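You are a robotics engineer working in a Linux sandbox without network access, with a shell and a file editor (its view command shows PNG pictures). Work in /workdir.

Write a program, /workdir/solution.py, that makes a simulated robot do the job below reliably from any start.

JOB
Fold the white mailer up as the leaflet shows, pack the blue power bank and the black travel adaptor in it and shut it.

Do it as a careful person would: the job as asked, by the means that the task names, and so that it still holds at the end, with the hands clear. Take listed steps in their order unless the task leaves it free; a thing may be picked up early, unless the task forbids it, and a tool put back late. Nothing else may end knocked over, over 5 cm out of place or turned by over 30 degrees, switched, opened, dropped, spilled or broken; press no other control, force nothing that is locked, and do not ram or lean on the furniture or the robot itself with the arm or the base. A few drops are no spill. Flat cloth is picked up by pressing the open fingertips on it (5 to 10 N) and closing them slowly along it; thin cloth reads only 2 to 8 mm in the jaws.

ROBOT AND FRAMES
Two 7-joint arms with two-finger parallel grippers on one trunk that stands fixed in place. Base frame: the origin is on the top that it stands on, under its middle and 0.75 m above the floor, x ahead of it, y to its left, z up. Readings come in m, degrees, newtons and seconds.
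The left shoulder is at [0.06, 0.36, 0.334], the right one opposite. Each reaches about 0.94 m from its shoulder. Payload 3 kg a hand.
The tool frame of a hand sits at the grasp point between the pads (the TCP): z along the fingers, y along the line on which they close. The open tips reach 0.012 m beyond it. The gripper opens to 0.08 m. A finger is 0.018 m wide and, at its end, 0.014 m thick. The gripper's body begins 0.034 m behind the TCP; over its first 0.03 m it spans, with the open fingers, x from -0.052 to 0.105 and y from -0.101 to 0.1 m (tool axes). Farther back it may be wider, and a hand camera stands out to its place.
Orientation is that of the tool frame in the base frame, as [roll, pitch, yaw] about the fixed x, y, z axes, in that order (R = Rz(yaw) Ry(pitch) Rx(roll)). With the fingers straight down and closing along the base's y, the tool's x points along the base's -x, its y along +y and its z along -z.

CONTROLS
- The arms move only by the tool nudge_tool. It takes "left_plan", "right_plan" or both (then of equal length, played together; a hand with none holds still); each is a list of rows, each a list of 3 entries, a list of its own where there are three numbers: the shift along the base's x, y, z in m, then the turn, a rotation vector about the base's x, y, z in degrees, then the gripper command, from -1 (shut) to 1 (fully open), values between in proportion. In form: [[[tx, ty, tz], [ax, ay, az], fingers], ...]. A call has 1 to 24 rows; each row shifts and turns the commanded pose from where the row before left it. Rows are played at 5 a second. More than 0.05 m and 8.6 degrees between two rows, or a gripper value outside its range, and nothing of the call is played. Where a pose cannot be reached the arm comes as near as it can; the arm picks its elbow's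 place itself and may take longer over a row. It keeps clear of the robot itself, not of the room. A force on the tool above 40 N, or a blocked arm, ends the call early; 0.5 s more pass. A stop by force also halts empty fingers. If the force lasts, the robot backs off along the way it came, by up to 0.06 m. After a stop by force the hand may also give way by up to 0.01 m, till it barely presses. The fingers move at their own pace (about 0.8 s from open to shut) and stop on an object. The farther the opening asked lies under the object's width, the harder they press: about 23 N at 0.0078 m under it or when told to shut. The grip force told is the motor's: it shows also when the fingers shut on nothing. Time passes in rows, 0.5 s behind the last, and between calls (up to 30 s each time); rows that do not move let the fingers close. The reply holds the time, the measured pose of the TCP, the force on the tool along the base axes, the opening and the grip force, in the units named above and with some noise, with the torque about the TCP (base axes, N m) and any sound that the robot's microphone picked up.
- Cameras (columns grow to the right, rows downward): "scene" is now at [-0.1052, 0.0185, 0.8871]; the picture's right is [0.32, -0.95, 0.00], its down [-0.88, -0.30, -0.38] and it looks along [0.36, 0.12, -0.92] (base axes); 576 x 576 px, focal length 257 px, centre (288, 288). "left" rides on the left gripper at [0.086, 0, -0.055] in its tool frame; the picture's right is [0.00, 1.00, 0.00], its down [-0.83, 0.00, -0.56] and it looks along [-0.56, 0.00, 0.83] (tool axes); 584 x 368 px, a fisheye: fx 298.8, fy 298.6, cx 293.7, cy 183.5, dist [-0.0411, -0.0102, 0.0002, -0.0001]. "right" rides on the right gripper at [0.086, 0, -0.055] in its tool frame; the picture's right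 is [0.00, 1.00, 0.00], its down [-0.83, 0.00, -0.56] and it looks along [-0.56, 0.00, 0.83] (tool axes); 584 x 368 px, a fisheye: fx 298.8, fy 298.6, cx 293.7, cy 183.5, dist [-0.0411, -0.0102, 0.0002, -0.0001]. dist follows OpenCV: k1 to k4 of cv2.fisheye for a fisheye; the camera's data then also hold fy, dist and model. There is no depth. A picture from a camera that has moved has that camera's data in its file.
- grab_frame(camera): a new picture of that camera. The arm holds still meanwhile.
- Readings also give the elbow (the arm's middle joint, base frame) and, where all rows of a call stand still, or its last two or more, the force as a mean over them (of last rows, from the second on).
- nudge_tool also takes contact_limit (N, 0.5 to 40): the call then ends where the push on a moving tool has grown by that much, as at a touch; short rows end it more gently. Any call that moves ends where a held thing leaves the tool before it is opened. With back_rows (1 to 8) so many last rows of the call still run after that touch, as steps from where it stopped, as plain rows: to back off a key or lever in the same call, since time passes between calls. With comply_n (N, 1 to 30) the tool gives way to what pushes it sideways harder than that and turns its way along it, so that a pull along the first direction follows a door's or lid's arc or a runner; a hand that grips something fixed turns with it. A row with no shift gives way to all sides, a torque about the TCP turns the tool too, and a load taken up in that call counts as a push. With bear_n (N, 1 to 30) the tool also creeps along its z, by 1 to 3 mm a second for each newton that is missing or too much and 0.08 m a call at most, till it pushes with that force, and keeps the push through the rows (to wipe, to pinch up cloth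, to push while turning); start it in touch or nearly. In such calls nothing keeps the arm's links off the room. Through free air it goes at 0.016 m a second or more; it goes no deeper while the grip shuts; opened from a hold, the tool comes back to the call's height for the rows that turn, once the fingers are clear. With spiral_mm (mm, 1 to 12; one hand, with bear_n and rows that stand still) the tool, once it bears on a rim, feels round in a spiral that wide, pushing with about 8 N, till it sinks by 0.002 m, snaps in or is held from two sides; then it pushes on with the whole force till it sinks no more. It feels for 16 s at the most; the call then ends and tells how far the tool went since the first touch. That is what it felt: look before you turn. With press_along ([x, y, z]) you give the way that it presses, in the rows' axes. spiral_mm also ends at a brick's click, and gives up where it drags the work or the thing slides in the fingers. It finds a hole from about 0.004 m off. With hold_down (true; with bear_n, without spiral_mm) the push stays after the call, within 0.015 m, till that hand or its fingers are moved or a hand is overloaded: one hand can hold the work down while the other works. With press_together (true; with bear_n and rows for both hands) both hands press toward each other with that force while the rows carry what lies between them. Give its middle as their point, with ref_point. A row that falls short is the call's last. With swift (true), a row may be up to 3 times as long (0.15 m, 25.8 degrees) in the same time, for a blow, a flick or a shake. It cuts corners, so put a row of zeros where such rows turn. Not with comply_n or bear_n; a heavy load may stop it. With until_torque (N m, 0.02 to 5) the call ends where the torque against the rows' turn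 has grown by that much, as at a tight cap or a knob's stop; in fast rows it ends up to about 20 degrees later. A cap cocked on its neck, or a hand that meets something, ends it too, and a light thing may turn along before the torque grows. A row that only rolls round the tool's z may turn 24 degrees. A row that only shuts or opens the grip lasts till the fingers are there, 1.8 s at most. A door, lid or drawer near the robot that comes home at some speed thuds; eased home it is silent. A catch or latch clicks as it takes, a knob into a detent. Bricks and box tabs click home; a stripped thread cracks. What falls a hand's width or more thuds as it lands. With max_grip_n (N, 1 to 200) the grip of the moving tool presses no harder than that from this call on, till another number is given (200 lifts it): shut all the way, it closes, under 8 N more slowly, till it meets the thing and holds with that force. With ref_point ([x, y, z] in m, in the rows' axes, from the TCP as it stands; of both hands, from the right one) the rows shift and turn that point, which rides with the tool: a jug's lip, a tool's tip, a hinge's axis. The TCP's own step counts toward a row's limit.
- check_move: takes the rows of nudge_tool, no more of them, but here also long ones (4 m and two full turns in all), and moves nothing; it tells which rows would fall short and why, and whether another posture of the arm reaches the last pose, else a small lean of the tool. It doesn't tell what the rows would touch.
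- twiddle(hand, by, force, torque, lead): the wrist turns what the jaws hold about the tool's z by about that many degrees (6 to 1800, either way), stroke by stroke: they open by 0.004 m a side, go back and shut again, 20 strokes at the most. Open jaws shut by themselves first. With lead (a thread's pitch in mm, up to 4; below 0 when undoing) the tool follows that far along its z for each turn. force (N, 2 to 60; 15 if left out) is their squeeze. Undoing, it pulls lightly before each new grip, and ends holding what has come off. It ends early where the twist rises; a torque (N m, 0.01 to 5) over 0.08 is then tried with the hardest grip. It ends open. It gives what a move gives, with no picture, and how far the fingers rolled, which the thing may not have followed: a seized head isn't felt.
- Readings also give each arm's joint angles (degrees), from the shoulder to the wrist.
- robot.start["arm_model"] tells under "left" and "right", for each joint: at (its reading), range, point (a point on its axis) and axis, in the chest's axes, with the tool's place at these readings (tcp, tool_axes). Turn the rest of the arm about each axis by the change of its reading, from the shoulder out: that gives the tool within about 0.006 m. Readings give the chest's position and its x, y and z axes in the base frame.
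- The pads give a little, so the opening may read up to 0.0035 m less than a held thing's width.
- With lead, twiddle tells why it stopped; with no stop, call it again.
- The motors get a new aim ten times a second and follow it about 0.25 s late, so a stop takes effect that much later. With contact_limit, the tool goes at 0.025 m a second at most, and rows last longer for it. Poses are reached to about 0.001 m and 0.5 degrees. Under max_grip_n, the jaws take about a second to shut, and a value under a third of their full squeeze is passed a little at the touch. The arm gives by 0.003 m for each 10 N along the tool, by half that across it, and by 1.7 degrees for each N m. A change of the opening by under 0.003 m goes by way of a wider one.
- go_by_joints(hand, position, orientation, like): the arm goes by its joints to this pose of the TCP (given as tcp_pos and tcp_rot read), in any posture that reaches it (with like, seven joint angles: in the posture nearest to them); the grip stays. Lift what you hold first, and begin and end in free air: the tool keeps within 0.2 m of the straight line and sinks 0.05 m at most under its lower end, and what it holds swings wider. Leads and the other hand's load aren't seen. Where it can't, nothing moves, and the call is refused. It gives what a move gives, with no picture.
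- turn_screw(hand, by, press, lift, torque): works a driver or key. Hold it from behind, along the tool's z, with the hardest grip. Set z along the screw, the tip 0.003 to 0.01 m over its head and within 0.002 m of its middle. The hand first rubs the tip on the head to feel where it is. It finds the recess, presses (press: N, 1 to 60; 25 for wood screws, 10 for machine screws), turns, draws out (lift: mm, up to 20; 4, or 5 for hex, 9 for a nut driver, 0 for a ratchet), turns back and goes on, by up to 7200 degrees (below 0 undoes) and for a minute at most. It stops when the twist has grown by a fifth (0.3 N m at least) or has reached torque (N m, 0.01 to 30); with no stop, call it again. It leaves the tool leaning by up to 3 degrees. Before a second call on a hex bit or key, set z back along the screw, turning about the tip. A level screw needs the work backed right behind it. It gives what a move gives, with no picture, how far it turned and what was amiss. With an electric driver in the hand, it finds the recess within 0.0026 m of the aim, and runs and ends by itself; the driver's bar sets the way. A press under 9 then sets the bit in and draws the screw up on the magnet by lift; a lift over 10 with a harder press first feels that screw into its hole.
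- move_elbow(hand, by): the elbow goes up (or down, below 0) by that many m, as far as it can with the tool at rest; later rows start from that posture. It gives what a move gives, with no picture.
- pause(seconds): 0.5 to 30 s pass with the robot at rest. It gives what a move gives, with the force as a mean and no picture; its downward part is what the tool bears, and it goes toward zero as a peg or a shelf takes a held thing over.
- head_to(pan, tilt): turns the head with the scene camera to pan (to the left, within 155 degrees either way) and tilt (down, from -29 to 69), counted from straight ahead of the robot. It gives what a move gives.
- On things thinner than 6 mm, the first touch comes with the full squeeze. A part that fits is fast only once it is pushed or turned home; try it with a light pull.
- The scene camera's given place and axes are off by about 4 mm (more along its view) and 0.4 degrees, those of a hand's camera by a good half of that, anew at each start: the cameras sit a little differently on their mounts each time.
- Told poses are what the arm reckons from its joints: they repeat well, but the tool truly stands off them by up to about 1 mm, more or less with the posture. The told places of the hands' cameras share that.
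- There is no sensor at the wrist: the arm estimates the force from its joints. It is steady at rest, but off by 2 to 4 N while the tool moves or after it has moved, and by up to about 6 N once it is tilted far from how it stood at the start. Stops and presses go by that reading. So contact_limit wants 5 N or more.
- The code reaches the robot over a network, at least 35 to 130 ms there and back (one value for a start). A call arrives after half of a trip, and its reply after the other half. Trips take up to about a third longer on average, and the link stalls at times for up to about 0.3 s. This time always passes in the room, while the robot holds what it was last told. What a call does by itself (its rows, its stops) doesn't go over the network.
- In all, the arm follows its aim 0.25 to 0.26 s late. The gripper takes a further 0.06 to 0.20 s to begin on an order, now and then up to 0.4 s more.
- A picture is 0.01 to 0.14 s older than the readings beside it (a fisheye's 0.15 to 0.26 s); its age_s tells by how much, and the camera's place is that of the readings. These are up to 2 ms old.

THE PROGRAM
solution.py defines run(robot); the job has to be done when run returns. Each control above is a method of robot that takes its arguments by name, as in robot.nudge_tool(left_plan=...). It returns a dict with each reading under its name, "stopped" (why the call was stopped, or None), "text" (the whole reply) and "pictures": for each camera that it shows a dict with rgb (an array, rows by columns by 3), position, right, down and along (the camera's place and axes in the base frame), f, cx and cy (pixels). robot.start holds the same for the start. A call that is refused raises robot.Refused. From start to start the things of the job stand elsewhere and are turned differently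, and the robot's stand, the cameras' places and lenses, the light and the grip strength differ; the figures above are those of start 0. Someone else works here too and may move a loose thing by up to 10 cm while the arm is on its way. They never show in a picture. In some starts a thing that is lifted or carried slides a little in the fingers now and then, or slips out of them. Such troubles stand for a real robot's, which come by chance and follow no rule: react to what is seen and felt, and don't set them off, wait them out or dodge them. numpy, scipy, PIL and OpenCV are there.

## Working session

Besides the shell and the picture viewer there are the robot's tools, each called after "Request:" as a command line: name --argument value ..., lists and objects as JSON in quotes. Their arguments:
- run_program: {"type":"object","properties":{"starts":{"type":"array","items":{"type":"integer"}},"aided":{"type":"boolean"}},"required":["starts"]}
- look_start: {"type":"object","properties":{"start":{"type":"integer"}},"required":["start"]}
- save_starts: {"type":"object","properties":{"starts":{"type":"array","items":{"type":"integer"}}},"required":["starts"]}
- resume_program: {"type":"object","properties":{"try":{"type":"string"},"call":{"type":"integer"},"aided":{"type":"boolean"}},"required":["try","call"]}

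Start 0 reads:
time_s: 0.0
left_tcp_pos: [0.4144, 0.5239, 0.317]
left_tcp_rot: [-180.0, -0.1, 180.0]
left_contact_force: [0.0, 0.0, 0.0]
left_wrist_torque: [0.0, 0.0, 0.0]
left_finger_gap: 0.0801
left_grip_force: 0.1
left_joint angles: [-24.2, -26.7, -0.6, 148.1, -0.3, 58.7, -24.5]
left_elbow: [-0.0031, 0.3331, 0.6531]
right_tcp_pos: [0.5782, 0.0406, 0.3091]
right_tcp_rot: [-180.0, 0.0, -180.0]
right_contact_force: [0.0, 0.0, 0.0]
right_wrist_torque: [0.0, 0.0, 0.0]
right_finger_gap: 0.0801
right_grip_force: 0.2
right_joint angles: [33.5, 19.8, 4.9, 95.2, -1.8, 65.1, 38.8]
right_elbow: [0.21, -0.2518, 0.604]
chest position: [-0.0002, -0.0001, 0.3341]
chest axes: [[1.0, 0.0, 0.0], [0.0, 1.0, 0.0], [0.0, 0.0, 1.0]]
head pan, tilt: [18.6, 67.6]
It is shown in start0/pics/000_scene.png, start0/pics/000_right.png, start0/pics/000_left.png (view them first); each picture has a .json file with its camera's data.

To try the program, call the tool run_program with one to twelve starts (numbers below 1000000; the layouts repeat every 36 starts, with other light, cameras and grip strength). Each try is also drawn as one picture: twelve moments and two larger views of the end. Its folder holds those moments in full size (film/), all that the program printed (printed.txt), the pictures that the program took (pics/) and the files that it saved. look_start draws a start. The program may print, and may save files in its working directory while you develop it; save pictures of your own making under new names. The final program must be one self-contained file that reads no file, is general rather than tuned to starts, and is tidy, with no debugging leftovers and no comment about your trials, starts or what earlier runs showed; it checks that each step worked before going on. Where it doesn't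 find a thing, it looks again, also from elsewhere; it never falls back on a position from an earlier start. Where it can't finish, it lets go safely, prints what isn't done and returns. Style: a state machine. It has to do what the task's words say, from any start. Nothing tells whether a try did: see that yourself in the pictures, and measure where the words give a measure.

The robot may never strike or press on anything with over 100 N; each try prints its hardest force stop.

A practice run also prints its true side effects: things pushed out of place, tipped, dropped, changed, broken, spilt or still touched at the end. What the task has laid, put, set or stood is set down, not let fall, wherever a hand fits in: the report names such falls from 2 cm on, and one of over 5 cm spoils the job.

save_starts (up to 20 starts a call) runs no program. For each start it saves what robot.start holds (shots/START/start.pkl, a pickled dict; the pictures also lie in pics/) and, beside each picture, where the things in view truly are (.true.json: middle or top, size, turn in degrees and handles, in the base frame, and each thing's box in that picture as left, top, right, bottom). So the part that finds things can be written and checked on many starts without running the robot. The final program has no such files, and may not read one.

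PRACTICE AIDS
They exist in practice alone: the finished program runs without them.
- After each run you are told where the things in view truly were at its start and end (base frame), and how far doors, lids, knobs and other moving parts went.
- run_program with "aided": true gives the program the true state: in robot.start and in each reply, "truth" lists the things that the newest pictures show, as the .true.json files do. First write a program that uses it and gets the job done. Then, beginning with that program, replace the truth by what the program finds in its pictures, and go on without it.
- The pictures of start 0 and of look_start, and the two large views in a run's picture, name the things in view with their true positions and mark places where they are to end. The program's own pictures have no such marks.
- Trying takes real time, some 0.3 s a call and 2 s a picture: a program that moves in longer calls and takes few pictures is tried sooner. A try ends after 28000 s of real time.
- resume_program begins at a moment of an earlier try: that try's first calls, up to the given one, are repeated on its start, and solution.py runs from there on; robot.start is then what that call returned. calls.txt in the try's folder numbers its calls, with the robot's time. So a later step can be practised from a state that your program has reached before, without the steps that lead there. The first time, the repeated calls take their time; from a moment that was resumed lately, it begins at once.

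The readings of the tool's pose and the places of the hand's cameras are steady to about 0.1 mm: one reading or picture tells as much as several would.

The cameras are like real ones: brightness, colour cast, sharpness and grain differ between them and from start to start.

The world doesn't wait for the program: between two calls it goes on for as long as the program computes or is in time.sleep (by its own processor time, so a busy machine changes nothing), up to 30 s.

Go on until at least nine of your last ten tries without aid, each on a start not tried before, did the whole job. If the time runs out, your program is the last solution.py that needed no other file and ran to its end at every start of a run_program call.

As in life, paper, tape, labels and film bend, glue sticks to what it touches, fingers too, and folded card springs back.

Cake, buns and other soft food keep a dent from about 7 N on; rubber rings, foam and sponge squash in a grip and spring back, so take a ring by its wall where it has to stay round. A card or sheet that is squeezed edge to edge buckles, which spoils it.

```bash
cd /workdir; ls -laR . | head -50; cat start0/pics/*.json; nproc; free -g; python3 -c "import cv2, numpy, scipy; print(cv2.__version__, numpy.__version__, scipy.__version__)"
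```

```text
.:
total 16
drwxr-xr-x  4 agent agent 4096 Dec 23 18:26 .
drwxr-xr-x 22 root  root  4096 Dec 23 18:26 ..
drwxr-xr-x  2 agent agent 4096 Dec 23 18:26 pics
drwxr-xr-x  3 agent agent 4096 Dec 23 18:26 start0

./pics:
total 8
drwxr-xr-x 2 agent agent 4096 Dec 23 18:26 .
drwxr-xr-x 4 agent agent 4096 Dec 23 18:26 ..

./start0:
total 12
drwxr-xr-x 3 agent agent 4096 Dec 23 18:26 .
drwxr-xr-x 4 agent agent 4096 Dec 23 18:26 ..
drwxr-xr-x 2 agent agent 4096 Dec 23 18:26 pics

./start0/pics:
total 1088
drwxr-xr-x 2 agent agent   4096 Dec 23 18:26 .
drwxr-xr-x 3 agent agent   4096 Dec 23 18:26 ..
-rw-r--r-- 1 agent agent    274 Jan  1  1970 000_left.json
-rw-r--r-- 1 agent agent 314729 Jan  1  1970 000_left.png
-rw-r--r-- 1 agent agent    272 Jan  1  1970 000_right.json
-rw-r--r-- 1 agent agent 288674 Jan  1  1970 000_right.png
-rw-r--r-- 1 agent agent    199 Jan  1  1970 000_scene.json
-rw-r--r-- 1 agent agent 485122 Jan  1  1970 000_scene.png
{"position": [0.3289, 0.5245, 0.3709], "right": [0.0005, 1.0, -0.0003], "down": [0.8277, -0.0001, 0.5612], "along": [0.5612, -0.0005, -0.8277], "f": 298.8, "cx": 293.7, "cy": 183.5, "fy": 298.6, "dist": [-0.0411, -0.0102, 0.0002, -0.0001], "model": "fisheye", "age_s": 0.18}{"position": [0.4929, 0.0412, 0.364], "right": [0.0009, 1.0, 0.0004], "down": [0.8267, -0.001, 0.5627], "along": [0.5627, -0.0001, -0.8267], "f": 298.8, "cx": 293.7, "cy": 183.5, "fy": 298.6, "dist": [-0.0411, -0.0102, 0.0002, -0.0001], "model": "fisheye", "age_s": 0.216}{"position": [-0.1052, 0.0185, 0.8871], "right": [0.3195, -0.9476, 0.0], "down": [-0.8764, -0.2955, -0.3803], "along": [0.3604, 0.1215, -0.9249], "f": 257.0, "cx": 288.0, "cy": 288.0, "age_s": 0.024}2
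               total        used        free      shared  buff/cache   available
Mem:               3           0           3           0           0           3
Swap:              0           0           0
4.12.0 2.3.5 1.16.1
```

View /workdir/start0/pics/000_scene.png

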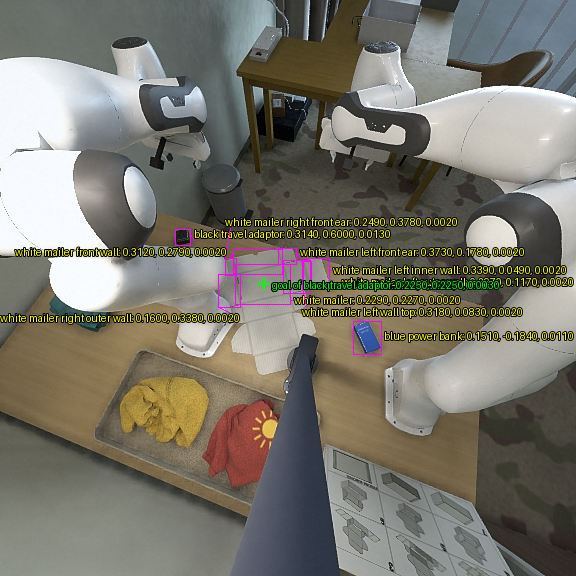

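View /workdir/start0/pics/000_right.png

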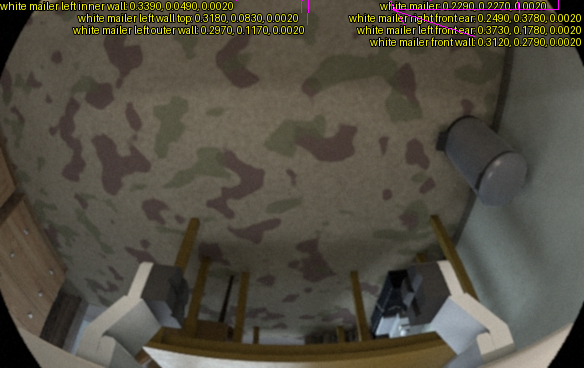

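View /workdir/start0/pics/000_left.png

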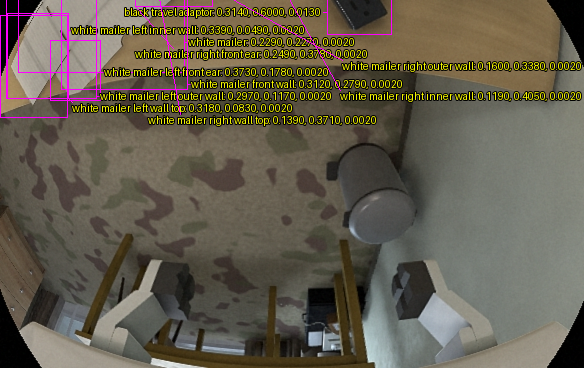

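Request:
save_starts --starts '[0,1,2,3,4,5,6,7,8,9,10,11,12,13,14,15,16,17,18,19]'

```text
shots/0: start.pkl, pics/000_scene.true.json, pics/000_right.true.json, pics/000_left.true.json
shots/1: start.pkl, pics/000_scene.true.json, pics/000_right.true.json, pics/000_left.true.json
shots/2: start.pkl, pics/000_scene.true.json, pics/000_right.true.json, pics/000_left.true.json
shots/3: start.pkl, pics/000_scene.true.json, pics/000_right.true.json, pics/000_left.true.json
shots/4: start.pkl, pics/000_scene.true.json, pics/000_right.true.json, pics/000_left.true.json
shots/5: start.pkl, pics/000_scene.true.json, pics/000_right.true.json, pics/000_left.true.json
shots/6: start.pkl, pics/000_scene.true.json, pics/000_right.true.json, pics/000_left.true.json
shots/7: start.pkl, pics/000_scene.true.json, pics/000_right.true.json, pics/000_left.true.json
shots/8: start.pkl, pics/000_scene.true.json, pics/000_right.true.json, pics/000_left.true.json
shots/9: start.pkl, pics/000_scene.true.json, pics/000_right.true.json, pics/000_left.true.json
shots/10: start.pkl, pics/000_scene.true.json, pics/000_right.true.json, pics/000_left.true.json
shots/11: start.pkl, pics/000_scene.true.json, pics/000_right.true.json, pics/000_left.true.json
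shots/12: start.pkl, pics/000_scene.true.json, pics/000_right.true.json, pics/000_left.true.json
shots/13: start.pkl, pics/000_scene.true.json, pics/000_right.true.json, pics/000_left.true.json
shots/14: start.pkl, pics/000_scene.true.json, pics/000_right.true.json, pics/000_left.true.json
shots/15: start.pkl, pics/000_scene.true.json, pics/000_right.true.json, pics/000_left.true.json
shots/16: start.pkl, pics/000_scene.true.json, pics/000_right.true.json, pics/000_left.true.json
shots/17: start.pkl, pics/000_scene.true.json, pics/000_right.true.json, pics/000_left.true.json
shots/18: start.pkl, pics/000_scene.true.json, pics/000_right.true.json, pics/000_left.true.json
shots/19: start.pkl, pics/000_scene.true.json, pics/000_right.true.json, pics/000_left.true.json
```

Request:
look_start --start 1

```text
time_s: 0.0
left_tcp_pos: [0.6559, -0.0638, 0.2552]
left_tcp_rot: [-180.0, 0.0, -180.0]
left_contact_force: [0.0, 0.0, 0.0]
left_wrist_torque: [0.0, 0.0, 0.0]
left_finger_gap: 0.0801
left_grip_force: 0.0
left_joint angles: [37.2, 37.4, -2.4, 75.4, 1.6, 67.2, 34.6]
left_elbow: [0.2672, 0.2069, 0.5349]
right_tcp_pos: [0.0693, -0.78, 0.32]
right_tcp_rot: [-179.9, 0.0, -179.9]
right_contact_force: [0.0, 0.0, 0.0]
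right_wrist_torque: [0.0, 0.0, 0.0]
right_finger_gap: 0.0801
right_grip_force: 0.0
right_joint angles: [-88.1, -21.4, -0.7, 143.1, -0.3, 58.2, -88.6]
right_elbow: [0.0579, -0.3218, 0.6579]
chest position: [0.0, 0.0, 0.3337]
chest axes: [[1.0, 0.0004, 0.0], [-0.0004, 1.0, 0.0], [0.0, 0.0, 1.0]]
head pan, tilt: [-20.3, 71.7]
pictures: runs/002_start1/pics/000_scene.png, runs/002_start1/pics/000_right.png, runs/002_start1/pics/000_left.png
```

```bash
cd /workdir; ls -R shots/0 runs; cat shots/0/pics/000_scene.true.json; python3 -c "
import pickle
d=pickle.load(open('shots/0/start.pkl','rb'))
for k,v in d.items():
    if k!='pictures': print(k, ':', v)
print(d['pictures'].keys(), d['pictures']['scene'].keys())
"
```

```text
runs:
002_start1

runs/002_start1:
pics

runs/002_start1/pics:
000_left.json
000_left.png
000_right.json
000_right.png
000_scene.json
000_scene.png

shots/0:
pics
start.pkl

shots/0/pics:
000_left.json
000_left.png
000_left.true.json
000_right.json
000_right.png
000_right.true.json
000_scene.json
000_scene.png
000_scene.true.json
{"time_s": 0.0, "things": [{"name": "white mailer", "centre": [0.229, 0.227, 0.002], "size": [0.186, 0.123, 0.003], "yaw": 122.0, "tilt": 0, "foot_top_z": [0.0, 0.003], "box": [235, 264, 290, 304]}, {"name": "blue power bank", "centre": [0.151, -0.184, 0.011], "size": [0.054, 0.1, 0.022], "yaw": -51.0, "tilt": 0, "foot_top_z": [0.0, 0.022], "box": [353, 321, 381, 354]}, {"name": "white mailer inside", "top": [0.225, 0.225, 0.003], "size": [0.142, 0.096], "yaw": 122.0}, {"name": "black travel adaptor", "centre": [0.314, 0.6, 0.013], "size": [0.05, 0.056, 0.026], "yaw": -57.0, "tilt": 0, "foot_top_z": [0.0, 0.026], "box": [175, 229, 190, 245]}, {"name": "white mailer right front ear", "centre": [0.249, 0.378, 0.002], "handles":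 [[0.234, 0.394, 0.002]], "moves": "turns", "axis": [0.85, 0.53, 0.0], "pivot": [0.265, 0.356, 0.002], "now": -0.0, "shut_open": [90.0, 0.0], "box": [225, 258, 236, 275]}, {"name": "white mailer left inner wall", "centre": [0.339, 0.049, 0.002], "handles": [[0.354, 0.025, 0.002]], "moves": "turns", "axis": [-0.85, -0.53, 0.0], "pivot": [0.32, 0.08, 0.002], "now": 0.0, "shut_open": [90.0, 0.0], "box": [303, 258, 329, 288]}, {"name": "white mailer left front ear", "centre": [0.373, 0.178, 0.002], "handles": [[0.381, 0.158, 0.002]], "moves": "turns", "axis": [-0.85, -0.53, 0.0], "pivot": [0.36, 0.203, 0.002], "now": -0.0, "shut_open": [90.0, 0.0], "box": [278, 248, 296, 264]}, {"name": "white mailer left wall top", "centre": [0.318, 0.083, 0.002], "moves": "turns", "axis": [-0.85, -0.53, 0.0], "pivot": [0.316, 0.086, 0.002], "now": 0.0, "shut_open": [90.0, 0.0], "box": [302, 261, 311, 288]}, {"name": "white mailer front wall", "centre": [0.312, 0.279, 0.002], "moves": "turns", "axis": [0.53, -0.85, 0.0], "pivot": [0.281, 0.26, 0.002], "now": 0.0, "shut_open": [90.0, 0.0], "box": [233, 249, 282, 274]}, {"name": "white mailer left outer wall", "centre": [0.297, 0.117, 0.002], "moves": "turns", "axis": [-0.85, -0.53, 0.0], "pivot": [0.278, 0.148, 0.002], "now": 0.0, "shut_open": [90.0, 0.0], "box": [283, 260, 310, 293]}, {"name": "white mailer right wall top", "centre": [0.139, 0.371, 0.002], "moves": "turns", "axis": [0.85, 0.53, 0.0], "pivot": [0.141, 0.368, 0.002], "now": 0.0, "shut_open": [90.0, 0.0]}, {"name": "white mailer right outer wall", "centre": [0.16, 0.338, 0.002], "moves": "turns", "axis": [0.85, 0.53, 0.0], "pivot": [0.18, 0.306, 0.002], "now": 0.0, "shut_open": [90.0, 0.0], "box": [218, 274, 240, 307]}, {"name": "white mailer right inner wall", "centre": [0.119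, 0.405, 0.002], "handles": [[0.104, 0.429, 0.002]], "moves": "turns", "axis": [0.85, 0.53, 0.0], "pivot": [0.138, 0.374, 0.002], "now": 0.0, "shut_open": [90.0, 0.0]}]}stopped : None
text : time_s: 0.0
left_tcp_pos: [0.4144, 0.5239, 0.317]
left_tcp_rot: [-180.0, -0.1, 180.0]
left_contact_force: [0.0, 0.0, 0.0]
left_wrist_torque: [0.0, 0.0, 0.0]
left_finger_gap: 0.0801
left_grip_force: 0.1
left_joint angles: [-24.2, -26.7, -0.6, 148.1, -0.3, 58.7, -24.5]
left_elbow: [-0.0031, 0.3331, 0.6531]
right_tcp_pos: [0.5782, 0.0406, 0.3091]
right_tcp_rot: [-180.0, 0.0, -180.0]
right_contact_force: [0.0, 0.0, 0.0]
right_wrist_torque: [0.0, 0.0, 0.0]
right_finger_gap: 0.0801
right_grip_force: 0.2
right_joint angles: [33.5, 19.8, 4.9, 95.2, -1.8, 65.1, 38.8]
right_elbow: [0.21, -0.2518, 0.604]
chest position: [-0.0002, -0.0001, 0.3341]
chest axes: [[1.0, 0.0, 0.0], [0.0, 1.0, 0.0], [0.0, 0.0, 1.0]]
head pan, tilt: [18.6, 67.6]
time_s : 0.0
left_tcp_pos : [0.4144, 0.5239, 0.317]
left_tcp_rot : [-180.0, -0.1, 180.0]
left_contact_force : [0.0, 0.0, 0.0]
left_wrist_torque : [0.0, 0.0, 0.0]
left_finger_gap : 0.0801
left_grip_force : 0.1
left_joint angles : [-24.2, -26.7, -0.6, 148.1, -0.3, 58.7, -24.5]
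left_elbow : [-0.0031, 0.3331, 0.6531]
right_tcp_pos : [0.5782, 0.0406, 0.3091]
right_tcp_rot : [-180.0, 0.0, -180.0]
right_contact_force : [0.0, 0.0, 0.0]
right_wrist_torque : [0.0, 0.0, 0.0]
right_finger_gap : 0.0801
right_grip_force : 0.2
right_joint angles : [33.5, 19.8, 4.9, 95.2, -1.8, 65.1, 38.8]
right_elbow : [0.21, -0.2518, 0.604]
chest position : [-0.0002, -0.0001, 0.3341]
chest axes : [[1.0, 0.0, 0.0], [0.0, 1.0, 0.0], [0.0, 0.0, 1.0]]
head pan, tilt : [18.6, 67.6]
arm_model : {'left': {'at': [-24.18, -26.7, -0.62, 148.05, -0.33, 58.73, -24.52], 'range': [[-164.0, 164.0], [-99.0, 99.0], [-164.0, 164.0], [6.0, 174.0], [-164.0, 164.0], [-33.0, 179.0], [-209.0, 119.0]], 'point': [[0.06, 0.36, 0.0], [0.06, 0.36, 0.0], [-0.0695, 0.3018, 0.2823], [-0.0027, 0.3328, 0.3194], [0.3344, 0.4874, 0.1901], [0.3344, 0.4874, 0.1901], [0.4143, 0.524, 0.0829]], 'axis': [[0.0, 0.0, -1.0], [-0.4096, 0.9123, 0.0], [0.4099, 0.184, -0.8934], [-0.4184, 0.9082, -0.0049], [-0.7767, -0.355, 0.5203], [-0.4157, 0.9095, 0.0], [0.0013, 0.0006, 1.0]], 'slides': [False, False, False, False, False, False, False], 'tcp': [0.4142, 0.5239, -0.0171], 'tool_axes': [[-1.0, -0.0007, 0.0013], [-0.0007, 1.0, -0.0006], [-0.0013, -0.0006, -1.0]]}, 'right': {'at': [33.46, 19.79, 4.9, 95.23, -1.83, 65.05, 38.82], 'range': [[-164.0, 164.0], [-99.0, 99.0], [-164.0, 164.0], [6.0, 174.0], [-164.0, 164.0], [-33.0, 179.0], [-209.0, 119.0]], 'point': [[0.06, -0.36, 0.0], [0.06, -0.36, 0.0], [0.1493, -0.301, 0.2974], [0.2099, -0.2525, 0.2695], [0.5099, -0.0144, 0.1824], [0.5099, -0.0144, 0.1824], [0.5784, 0.0408, 0.0754]], 'axis': [[0.0, 0.0, 1.0], [-0.5513, 0.8343, 0.0], [0.2825, 0.1867, 0.9409], [-0.6163, 0.787, 0.0289], [0.7063, 0.5686, -0.4217], [-0.6272, 0.7789, 0.0], [0.0001, 0.0, -1.0]], 'slides': [False, False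, False, False, False, False, False], 'tcp': [0.5784, 0.0408, -0.0246], 'tool_axes': [[-1.0, -0.0004, -0.0001], [-0.0004, 1.0, 0.0], [0.0001, 0.0, -1.0]]}}
dict_keys(['scene', 'right', 'left']) dict_keys(['position', 'right', 'down', 'along', 'f', 'cx', 'cy', 'age_s', 'rgb'])
```

View /workdir/runs/002_start1/pics/000_scene.png

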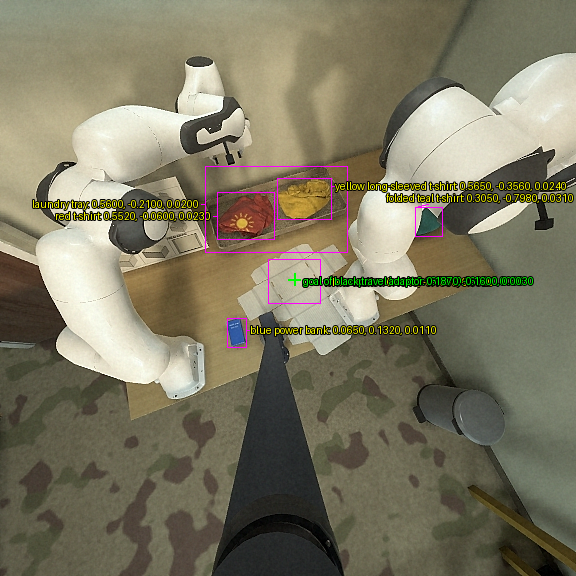

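Request:
save_starts --starts '[20,21,22,23,24,25,26,27,28,29,30,31,32,33,34,35]'

```text
shots/20: start.pkl, pics/000_scene.true.json, pics/000_right.true.json, pics/000_left.true.json
shots/21: start.pkl, pics/000_scene.true.json, pics/000_right.true.json, pics/000_left.true.json
shots/22: start.pkl, pics/000_scene.true.json, pics/000_right.true.json, pics/000_left.true.json
shots/23: start.pkl, pics/000_scene.true.json, pics/000_right.true.json, pics/000_left.true.json
shots/24: start.pkl, pics/000_scene.true.json, pics/000_right.true.json, pics/000_left.true.json
shots/25: start.pkl, pics/000_scene.true.json, pics/000_right.true.json, pics/000_left.true.json
shots/26: start.pkl, pics/000_scene.true.json, pics/000_right.true.json, pics/000_left.true.json
shots/27: start.pkl, pics/000_scene.true.json, pics/000_right.true.json, pics/000_left.true.json
shots/28: start.pkl, pics/000_scene.true.json, pics/000_right.true.json, pics/000_left.true.json
shots/29: start.pkl, pics/000_scene.true.json, pics/000_right.true.json, pics/000_left.true.json
shots/30: start.pkl, pics/000_scene.true.json, pics/000_right.true.json, pics/000_left.true.json
shots/31: start.pkl, pics/000_scene.true.json, pics/000_right.true.json, pics/000_left.true.json
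shots/32: start.pkl, pics/000_scene.true.json, pics/000_right.true.json, pics/000_left.true.json
shots/33: start.pkl, pics/000_scene.true.json, pics/000_right.true.json, pics/000_left.true.json
shots/34: start.pkl, pics/000_scene.true.json, pics/000_right.true.json, pics/000_left.true.json
shots/35: start.pkl, pics/000_scene.true.json, pics/000_right.true.json, pics/000_left.true.json
```

```bash
cd /workdir; mkdir -p tmp; python3 -c "
import pickle, json, numpy as np
from PIL import Image, ImageDraw
for b in range(0,36,6):
    W=Image.new('RGB',(576*3,576*2))
    for i in range(6):
        s=b+i
        try: d=pickle.load(open(f'shots/{s}/start.pkl','rb'))
        except Exception as e: continue
        im=Image.fromarray(d['pictures']['scene']['rgb']); ImageDraw.Draw(im).text((5,5),str(s),fill=(255,0,0))
        W.paste(im,((i%3)*576,(i//3)*576))
    W.save(f'tmp/m{b}.png')
for s in range(36):
    try: t=json.load(open(f'shots/{s}/pics/000_scene.true.json'))
    except: continue
    print(s)
    for th in t['things']:
        if 'size' in th: print('    ',th['name'],th.get('centre',th.get('top')),th['size'],th['yaw'])
"
```

```text
0
     white mailer [0.229, 0.227, 0.002] [0.186, 0.123, 0.003] 122.0
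     blue power bank [0.151, -0.184, 0.011] [0.054, 0.1, 0.022] -51.0
     white mailer inside [0.225, 0.225, 0.003] [0.142, 0.096] 122.0
     black travel adaptor [0.314, 0.6, 0.013] [0.05, 0.056, 0.026] -57.0
1
     white mailer [0.191, -0.16, 0.002] [0.186, 0.123, 0.003] 101.0
     blue power bank [0.065, 0.132, 0.011] [0.054, 0.1, 0.022] -94.0
     white mailer inside [0.187, -0.16, 0.003] [0.142, 0.096] 101.0
     black travel adaptor [0.224, -0.564, 0.013] [0.05, 0.056, 0.026] 68.0
     laundry tray [0.56, -0.21, 0.02] [0.62, 0.275, 0.04] -90.0
     folded teal t-shirt [0.305, -0.798, 0.031] [0.215, 0.244, 0.021] -89.0
     folded teal t-shirt [0.314, -0.793, 0.01] [0.215, 0.244, 0.021] -91.0
2
     white mailer [0.267, 0.232, 0.002] [0.186, 0.123, 0.003] 101.0
     blue power bank [0.192, -0.15, 0.011] [0.054, 0.1, 0.022] 166.0
     white mailer inside [0.263, 0.231, 0.003] [0.142, 0.096] 101.0
     black travel adaptor [0.245, 0.608, 0.013] [0.05, 0.056, 0.026] 1.0
3
     white mailer [0.175, 0.109, 0.002] [0.186, 0.123, 0.003] 135.0
     blue power bank [0.232, 0.538, 0.011] [0.054, 0.1, 0.022] 89.0
     white mailer inside [0.172, 0.106, 0.003] [0.142, 0.096] 135.0
     black travel adaptor [0.078, -0.22, 0.013] [0.05, 0.056, 0.026] -169.0
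     laundry tray [0.56, 0.19, 0.02] [0.62, 0.275, 0.04] -90.0
4
     white mailer [0.225, 0.307, 0.002] [0.186, 0.123, 0.003] 110.0
     blue power bank [0.157, -0.162, 0.011] [0.054, 0.1, 0.022] 95.0
     white mailer inside [0.222, 0.306, 0.003] [0.142, 0.096] 110.0
     black travel adaptor [0.238, 0.561, 0.013] [0.05, 0.056, 0.026] 94.0
     folded teal t-shirt [-0.004, 0.798, 0.031] [0.215, 0.244, 0.021] 91.0
     folded teal t-shirt [-0.013, 0.793, 0.01] [0.215, 0.244, 0.021] 89.0
5
     white mailer [0.212, 0.016, 0.002] [0.186, 0.123, 0.003] 59.0
     blue power bank [0.206, -0.252, 0.011] [0.054, 0.1, 0.022] -46.0
     white mailer inside [0.208, 0.018, 0.003] [0.142, 0.096] 59.0
     black travel adaptor [0.334, 0.416, 0.013] [0.05, 0.056, 0.026] -58.0
6
     white mailer [0.25, 0.211, 0.002] [0.186, 0.123, 0.003] 69.0
     blue power bank [0.153, -0.164, 0.011] [0.054, 0.1, 0.022] 3.0
     white mailer inside [0.247, 0.213, 0.003] [0.142, 0.096] 69.0
     black travel adaptor [0.227, 0.604, 0.013] [0.05, 0.056, 0.026] -125.0
7
     white mailer [0.239, 0.196, 0.002] [0.186, 0.123, 0.003] 108.0
     blue power bank [0.257, -0.156, 0.011] [0.054, 0.1, 0.022] -61.0
     white mailer inside [0.236, 0.194, 0.003] [0.142, 0.096] 108.0
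     black travel adaptor [0.222, 0.56, 0.013] [0.05, 0.056, 0.026] -123.0
     folded teal t-shirt [-0.004, 0.798, 0.031] [0.215, 0.244, 0.021] 91.0
     folded teal t-shirt [-0.013, 0.793, 0.01] [0.215, 0.244, 0.021] 89.0
8
     white mailer [0.255, 0.166, 0.002] [0.186, 0.123, 0.003] 76.0
     blue power bank [0.243, -0.155, 0.011] [0.054, 0.1, 0.022] 89.0
     white mailer inside [0.251, 0.167, 0.003] [0.142, 0.096] 76.0
     black travel adaptor [0.203, 0.623, 0.013] [0.05, 0.056, 0.026] -36.0
     folded teal t-shirt [-0.004, 0.798, 0.031] [0.215, 0.244, 0.021] 91.0
     folded teal t-shirt [-0.013, 0.793, 0.01] [0.215, 0.244, 0.021] 89.0
9
     white mailer [0.078, 0.155, 0.002] [0.186, 0.123, 0.003] -91.0
     blue power bank [0.261, 0.551, 0.011] [0.054, 0.1, 0.022] 72.0
     white mailer inside [0.082, 0.155, 0.003] [0.142, 0.096] -91.0
     black travel adaptor [0.256, -0.165, 0.013] [0.05, 0.056, 0.026] 87.0
     laundry tray [0.56, 0.19, 0.02] [0.62, 0.275, 0.04] -90.0
     mailer leaflet [0.591, 0.748, 0.133] [0.42, 0.193, 0.265] -91.0
10
     white mailer [0.265, 0.287, 0.002] [0.186, 0.123, 0.003] 101.0
     blue power bank [0.188, -0.15, 0.011] [0.054, 0.1, 0.022] -120.0
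     white mailer inside [0.261, 0.286, 0.003] [0.142, 0.096] 101.0
     black travel adaptor [0.178, 0.56, 0.013] [0.05, 0.056, 0.026] 124.0
     folded teal t-shirt [-0.004, 0.798, 0.031] [0.215, 0.244, 0.021] 91.0
     folded teal t-shirt [-0.013, 0.793, 0.01] [0.215, 0.244, 0.021] 89.0
11
     white mailer [0.24, 0.335, 0.002] [0.186, 0.123, 0.003] 79.0
     blue power bank [0.258, -0.105, 0.011] [0.054, 0.1, 0.022] 96.0
     white mailer inside [0.236, 0.336, 0.003] [0.142, 0.096] 79.0
     black travel adaptor [0.16, 0.671, 0.013] [0.05, 0.056, 0.026] -21.0
     folded teal t-shirt [-0.005, 0.898, 0.031] [0.215, 0.244, 0.021] 91.0
     folded teal t-shirt [-0.013, 0.893, 0.01] [0.215, 0.244, 0.021] 89.0
12
     white mailer [0.244, 0.17, 0.002] [0.186, 0.123, 0.003] 64.0
     blue power bank [0.184, -0.209, 0.011] [0.054, 0.1, 0.022] 107.0
     white mailer inside [0.241, 0.172, 0.003] [0.142, 0.096] 64.0
     black travel adaptor [0.248, 0.561, 0.013] [0.05, 0.056, 0.026] 144.0
     folded teal t-shirt [-0.004, 0.798, 0.031] [0.215, 0.244, 0.021] 91.0
     folded teal t-shirt [-0.013, 0.793, 0.01] [0.215, 0.244, 0.021] 89.0
13
     white mailer [0.22, 0.295, 0.002] [0.186, 0.123, 0.003] 79.0
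     blue power bank [0.17, -0.203, 0.011] [0.054, 0.1, 0.022] -56.0
     white mailer inside [0.216, 0.296, 0.003] [0.142, 0.096] 79.0
     black travel adaptor [0.232, 0.601, 0.013] [0.05, 0.056, 0.026] 162.0
     folded teal t-shirt [-0.004, 0.798, 0.031] [0.215, 0.244, 0.021] 91.0
     folded teal t-shirt [-0.013, 0.793, 0.01] [0.215, 0.244, 0.021] 89.0
14
     white mailer [0.238, 0.278, 0.002] [0.186, 0.123, 0.003] 62.0
     blue power bank [0.252, -0.154, 0.011] [0.054, 0.1, 0.022] -15.0
     white mailer inside [0.235, 0.28, 0.003] [0.142, 0.096] 62.0
     black travel adaptor [0.144, 0.596, 0.013] [0.05, 0.056, 0.026] 153.0
     folded teal t-shirt [-0.004, 0.798, 0.031] [0.215, 0.244, 0.021] 91.0
     folded teal t-shirt [-0.013, 0.793, 0.01] [0.215, 0.244, 0.021] 89.0
15
     white mailer [0.235, 0.278, 0.002] [0.186, 0.123, 0.003] 92.0
     blue power bank [0.256, -0.159, 0.011] [0.054, 0.1, 0.022] 86.0
     white mailer inside [0.231, 0.278, 0.003] [0.142, 0.096] 92.0
     black travel adaptor [0.257, 0.615, 0.013] [0.05, 0.056, 0.026] -52.0
16
     white mailer [0.271, 0.351, 0.002] [0.186, 0.123, 0.003] 111.0
     blue power bank [0.313, -0.063, 0.011] [0.054, 0.1, 0.022] 160.0
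     white mailer inside [0.267, 0.35, 0.003] [0.142, 0.096] 111.0
     black travel adaptor [0.029, 0.696, 0.013] [0.05, 0.056, 0.026] 41.0
     folded teal t-shirt [-0.005, 0.898, 0.031] [0.215, 0.244, 0.021] 91.0
     folded teal t-shirt [-0.013, 0.893, 0.01] [0.215, 0.244, 0.021] 89.0
17
     white mailer [0.185, 0.176, 0.002] [0.186, 0.123, 0.003] 80.0
     blue power bank [0.2, -0.174, 0.011] [0.054, 0.1, 0.022] 21.0
     white mailer inside [0.181, 0.177, 0.003] [0.142, 0.096] 80.0
     black travel adaptor [0.27, 0.541, 0.013] [0.05, 0.056, 0.026] -163.0
     folded teal t-shirt [-0.054, 0.798, 0.031] [0.215, 0.244, 0.021] 91.0
     folded teal t-shirt [-0.063, 0.793, 0.01] [0.215, 0.244, 0.021] 89.0
18
     white mailer [0.086, 0.193, 0.002] [0.186, 0.123, 0.003] -156.0
     blue power bank [0.163, -0.201, 0.011] [0.054, 0.1, 0.022] 173.0
     white mailer inside [0.088, 0.189, 0.003] [0.142, 0.096] -156.0
     black travel adaptor [0.242, 0.538, 0.013] [0.05, 0.056, 0.026] -151.0
19
     white mailer [0.094, 0.197, 0.002] [0.186, 0.123, 0.003] -10.0
     blue power bank [0.25, -0.121, 0.011] [0.054, 0.1, 0.022] -97.0
     white mailer inside [0.095, 0.2, 0.003] [0.142, 0.096] -10.0
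     black travel adaptor [0.003, 0.641, 0.013] [0.05, 0.056, 0.026] -72.0
     folded teal t-shirt [-0.054, 0.848, 0.031] [0.215, 0.244, 0.021] 91.0
     folded teal t-shirt [-0.063, 0.843, 0.01] [0.215, 0.244, 0.021] 89.0
20
     white mailer [0.221, 0.158, 0.002] [0.186, 0.123, 0.003] 76.0
     blue power bank [0.149, -0.167, 0.011] [0.054, 0.1, 0.022] -109.0
     white mailer inside [0.217, 0.159, 0.003] [0.142, 0.096] 76.0
     black travel adaptor [0.257, 0.581, 0.013] [0.05, 0.056, 0.026] -4.0
21
     white mailer [0.139, 0.166, 0.002] [0.186, 0.123, 0.003] 121.0
     blue power bank [0.155, -0.131, 0.011] [0.054, 0.1, 0.022] -120.0
     white mailer inside [0.136, 0.164, 0.003] [0.142, 0.096] 121.0
     black travel adaptor [0.148, 0.607, 0.013] [0.05, 0.056, 0.026] -19.0
     folded teal t-shirt [-0.054, 0.848, 0.031] [0.215, 0.244, 0.021] 91.0
     folded teal t-shirt [-0.063, 0.843, 0.01] [0.215, 0.244, 0.021] 89.0
22
     white mailer [0.242, 0.196, 0.002] [0.186, 0.123, 0.003] 77.0
     blue power bank [0.147, -0.154, 0.011] [0.054, 0.1, 0.022] -170.0
     white mailer inside [0.238, 0.197, 0.003] [0.142, 0.096] 77.0
     black travel adaptor [0.325, 0.618, 0.013] [0.05, 0.056, 0.026] -64.0
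23
     white mailer [0.234, 0.242, 0.002] [0.186, 0.123, 0.003] 88.0
     blue power bank [0.152, -0.035, 0.011] [0.054, 0.1, 0.022] 89.0
     white mailer inside [0.231, 0.242, 0.003] [0.142, 0.096] 88.0
     black travel adaptor [0.185, 0.716, 0.013] [0.05, 0.056, 0.026] -84.0
     folded teal t-shirt [-0.005, 0.898, 0.031] [0.215, 0.244, 0.021] 91.0
     folded teal t-shirt [-0.013, 0.893, 0.01] [0.215, 0.244, 0.021] 89.0
24
     white mailer [0.16, 0.188, 0.002] [0.186, 0.123, 0.003] -140.0
     blue power bank [0.12, 0.568, 0.011] [0.054, 0.1, 0.022] -107.0
     white mailer inside [0.162, 0.185, 0.003] [0.142, 0.096] -140.0
     black travel adaptor [0.089, -0.173, 0.013] [0.05, 0.056, 0.026] -122.0
     laundry tray [0.56, 0.19, 0.02] [0.62, 0.275, 0.04] -90.0
25
     white mailer [0.226, 0.045, 0.002] [0.186, 0.123, 0.003] 112.0
     blue power bank [0.256, -0.374, 0.011] [0.054, 0.1, 0.022] -80.0
     white mailer inside [0.222, 0.044, 0.003] [0.142, 0.096] 112.0
     black travel adaptor [0.262, 0.403, 0.013] [0.05, 0.056, 0.026] 166.0
26
     white mailer [0.228, 0.082, 0.002] [0.186, 0.123, 0.003] 87.0
     blue power bank [0.26, -0.279, 0.011] [0.054, 0.1, 0.022] 77.0
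     white mailer inside [0.224, 0.082, 0.003] [0.142, 0.096] 87.0
     black travel adaptor [0.312, 0.379, 0.013] [0.05, 0.056, 0.026] 155.0
27
     white mailer [0.078, 0.184, 0.002] [0.186, 0.123, 0.003] -77.0
     blue power bank [0.064, 0.625, 0.011] [0.054, 0.1, 0.022] 69.0
     white mailer inside [0.082, 0.185, 0.003] [0.142, 0.096] -77.0
     black travel adaptor [0.154, -0.172, 0.013] [0.05, 0.056, 0.026] -21.0
     laundry tray [0.56, 0.19, 0.02] [0.62, 0.275, 0.04] -90.0
28
     white mailer [0.229, 0.246, 0.002] [0.186, 0.123, 0.003] 85.0
     blue power bank [0.305, -0.171, 0.011] [0.054, 0.1, 0.022] -35.0
     white mailer inside [0.225, 0.246, 0.003] [0.142, 0.096] 85.0
     black travel adaptor [0.181, 0.552, 0.013] [0.05, 0.056, 0.026] 74.0
     folded teal t-shirt [-0.004, 0.798, 0.031] [0.215, 0.244, 0.021] 91.0
     folded teal t-shirt [-0.013, 0.793, 0.01] [0.215, 0.244, 0.021] 89.0
29
     white mailer [0.258, 0.268, 0.002] [0.186, 0.123, 0.003] 67.0
     blue power bank [0.091, -0.142, 0.011] [0.054, 0.1, 0.022] 133.0
     white mailer inside [0.254, 0.269, 0.003] [0.142, 0.096] 67.0
     black travel adaptor [0.187, 0.661, 0.013] [0.05, 0.056, 0.026] 60.0
     folded teal t-shirt [-0.004, 0.898, 0.031] [0.215, 0.244, 0.021] 91.0
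     folded teal t-shirt [-0.013, 0.893, 0.01] [0.215, 0.244, 0.021] 89.0
30
     white mailer [0.27, 0.329, 0.002] [0.186, 0.123, 0.003] 79.0
     blue power bank [0.223, -0.103, 0.011] [0.054, 0.1, 0.022] -126.0
     white mailer inside [0.266, 0.33, 0.003] [0.142, 0.096] 79.0
     black travel adaptor [0.215, 0.669, 0.013] [0.05, 0.056, 0.026] -36.0
     folded teal t-shirt [-0.005, 0.898, 0.031] [0.215, 0.244, 0.021] 91.0
     folded teal t-shirt [-0.013, 0.893, 0.01] [0.215, 0.244, 0.021] 89.0
31
     white mailer [0.248, 0.258, 0.002] [0.186, 0.123, 0.003] 96.0
     blue power bank [0.077, -0.154, 0.011] [0.054, 0.1, 0.022] -96.0
     white mailer inside [0.244, 0.258, 0.003] [0.142, 0.096] 96.0
     black travel adaptor [0.156, 0.593, 0.013] [0.05, 0.056, 0.026] 173.0
     folded teal t-shirt [-0.005, 0.798, 0.031] [0.215, 0.244, 0.021] 91.0
     folded teal t-shirt [-0.013, 0.793, 0.01] [0.215, 0.244, 0.021] 89.0
32
     white mailer [0.259, 0.372, 0.002] [0.186, 0.123, 0.003] 103.0
     blue power bank [0.286, -0.059, 0.011] [0.054, 0.1, 0.022] 166.0
     white mailer inside [0.255, 0.371, 0.003] [0.142, 0.096] 103.0
     black travel adaptor [0.167, 0.66, 0.013] [0.05, 0.056, 0.026] -78.0
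     folded teal t-shirt [-0.004, 0.898, 0.031] [0.215, 0.244, 0.021] 91.0
     folded teal t-shirt [-0.013, 0.893, 0.01] [0.215, 0.244, 0.021] 89.0
33
     white mailer [0.231, 0.145, 0.002] [0.186, 0.123, 0.003] 66.0
     blue power bank [0.164, -0.188, 0.011] [0.054, 0.1, 0.022] 95.0
     white mailer inside [0.227, 0.146, 0.003] [0.142, 0.096] 66.0
     black travel adaptor [0.183, 0.581, 0.013] [0.05, 0.056, 0.026] 17.0
     folded teal t-shirt [-0.004, 0.798, 0.031] [0.215, 0.244, 0.021] 91.0
     folded teal t-shirt [-0.013, 0.793, 0.01] [0.215, 0.244, 0.021] 89.0
34
     white mailer [0.254, 0.207, 0.002] [0.186, 0.123, 0.003] 116.0
     blue power bank [0.176, -0.18, 0.011] [0.054, 0.1, 0.022] -111.0
     white mailer inside [0.25, 0.205, 0.003] [0.142, 0.096] 116.0
     black travel adaptor [0.302, 0.569, 0.013] [0.05, 0.056, 0.026] 19.0
35
     white mailer [0.226, 0.3, 0.002] [0.186, 0.123, 0.003] 103.0
     blue power bank [0.153, -0.143, 0.011] [0.054, 0.1, 0.022] -8.0
     white mailer inside [0.222, 0.299, 0.003] [0.142, 0.096] 103.0
     black travel adaptor [0.166, 0.641, 0.013] [0.05, 0.056, 0.026] 92.0
     folded teal t-shirt [-0.004, 0.848, 0.031] [0.215, 0.244, 0.021] 91.0
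     folded teal t-shirt [-0.013, 0.843, 0.01] [0.215, 0.244, 0.021] 89.0
```

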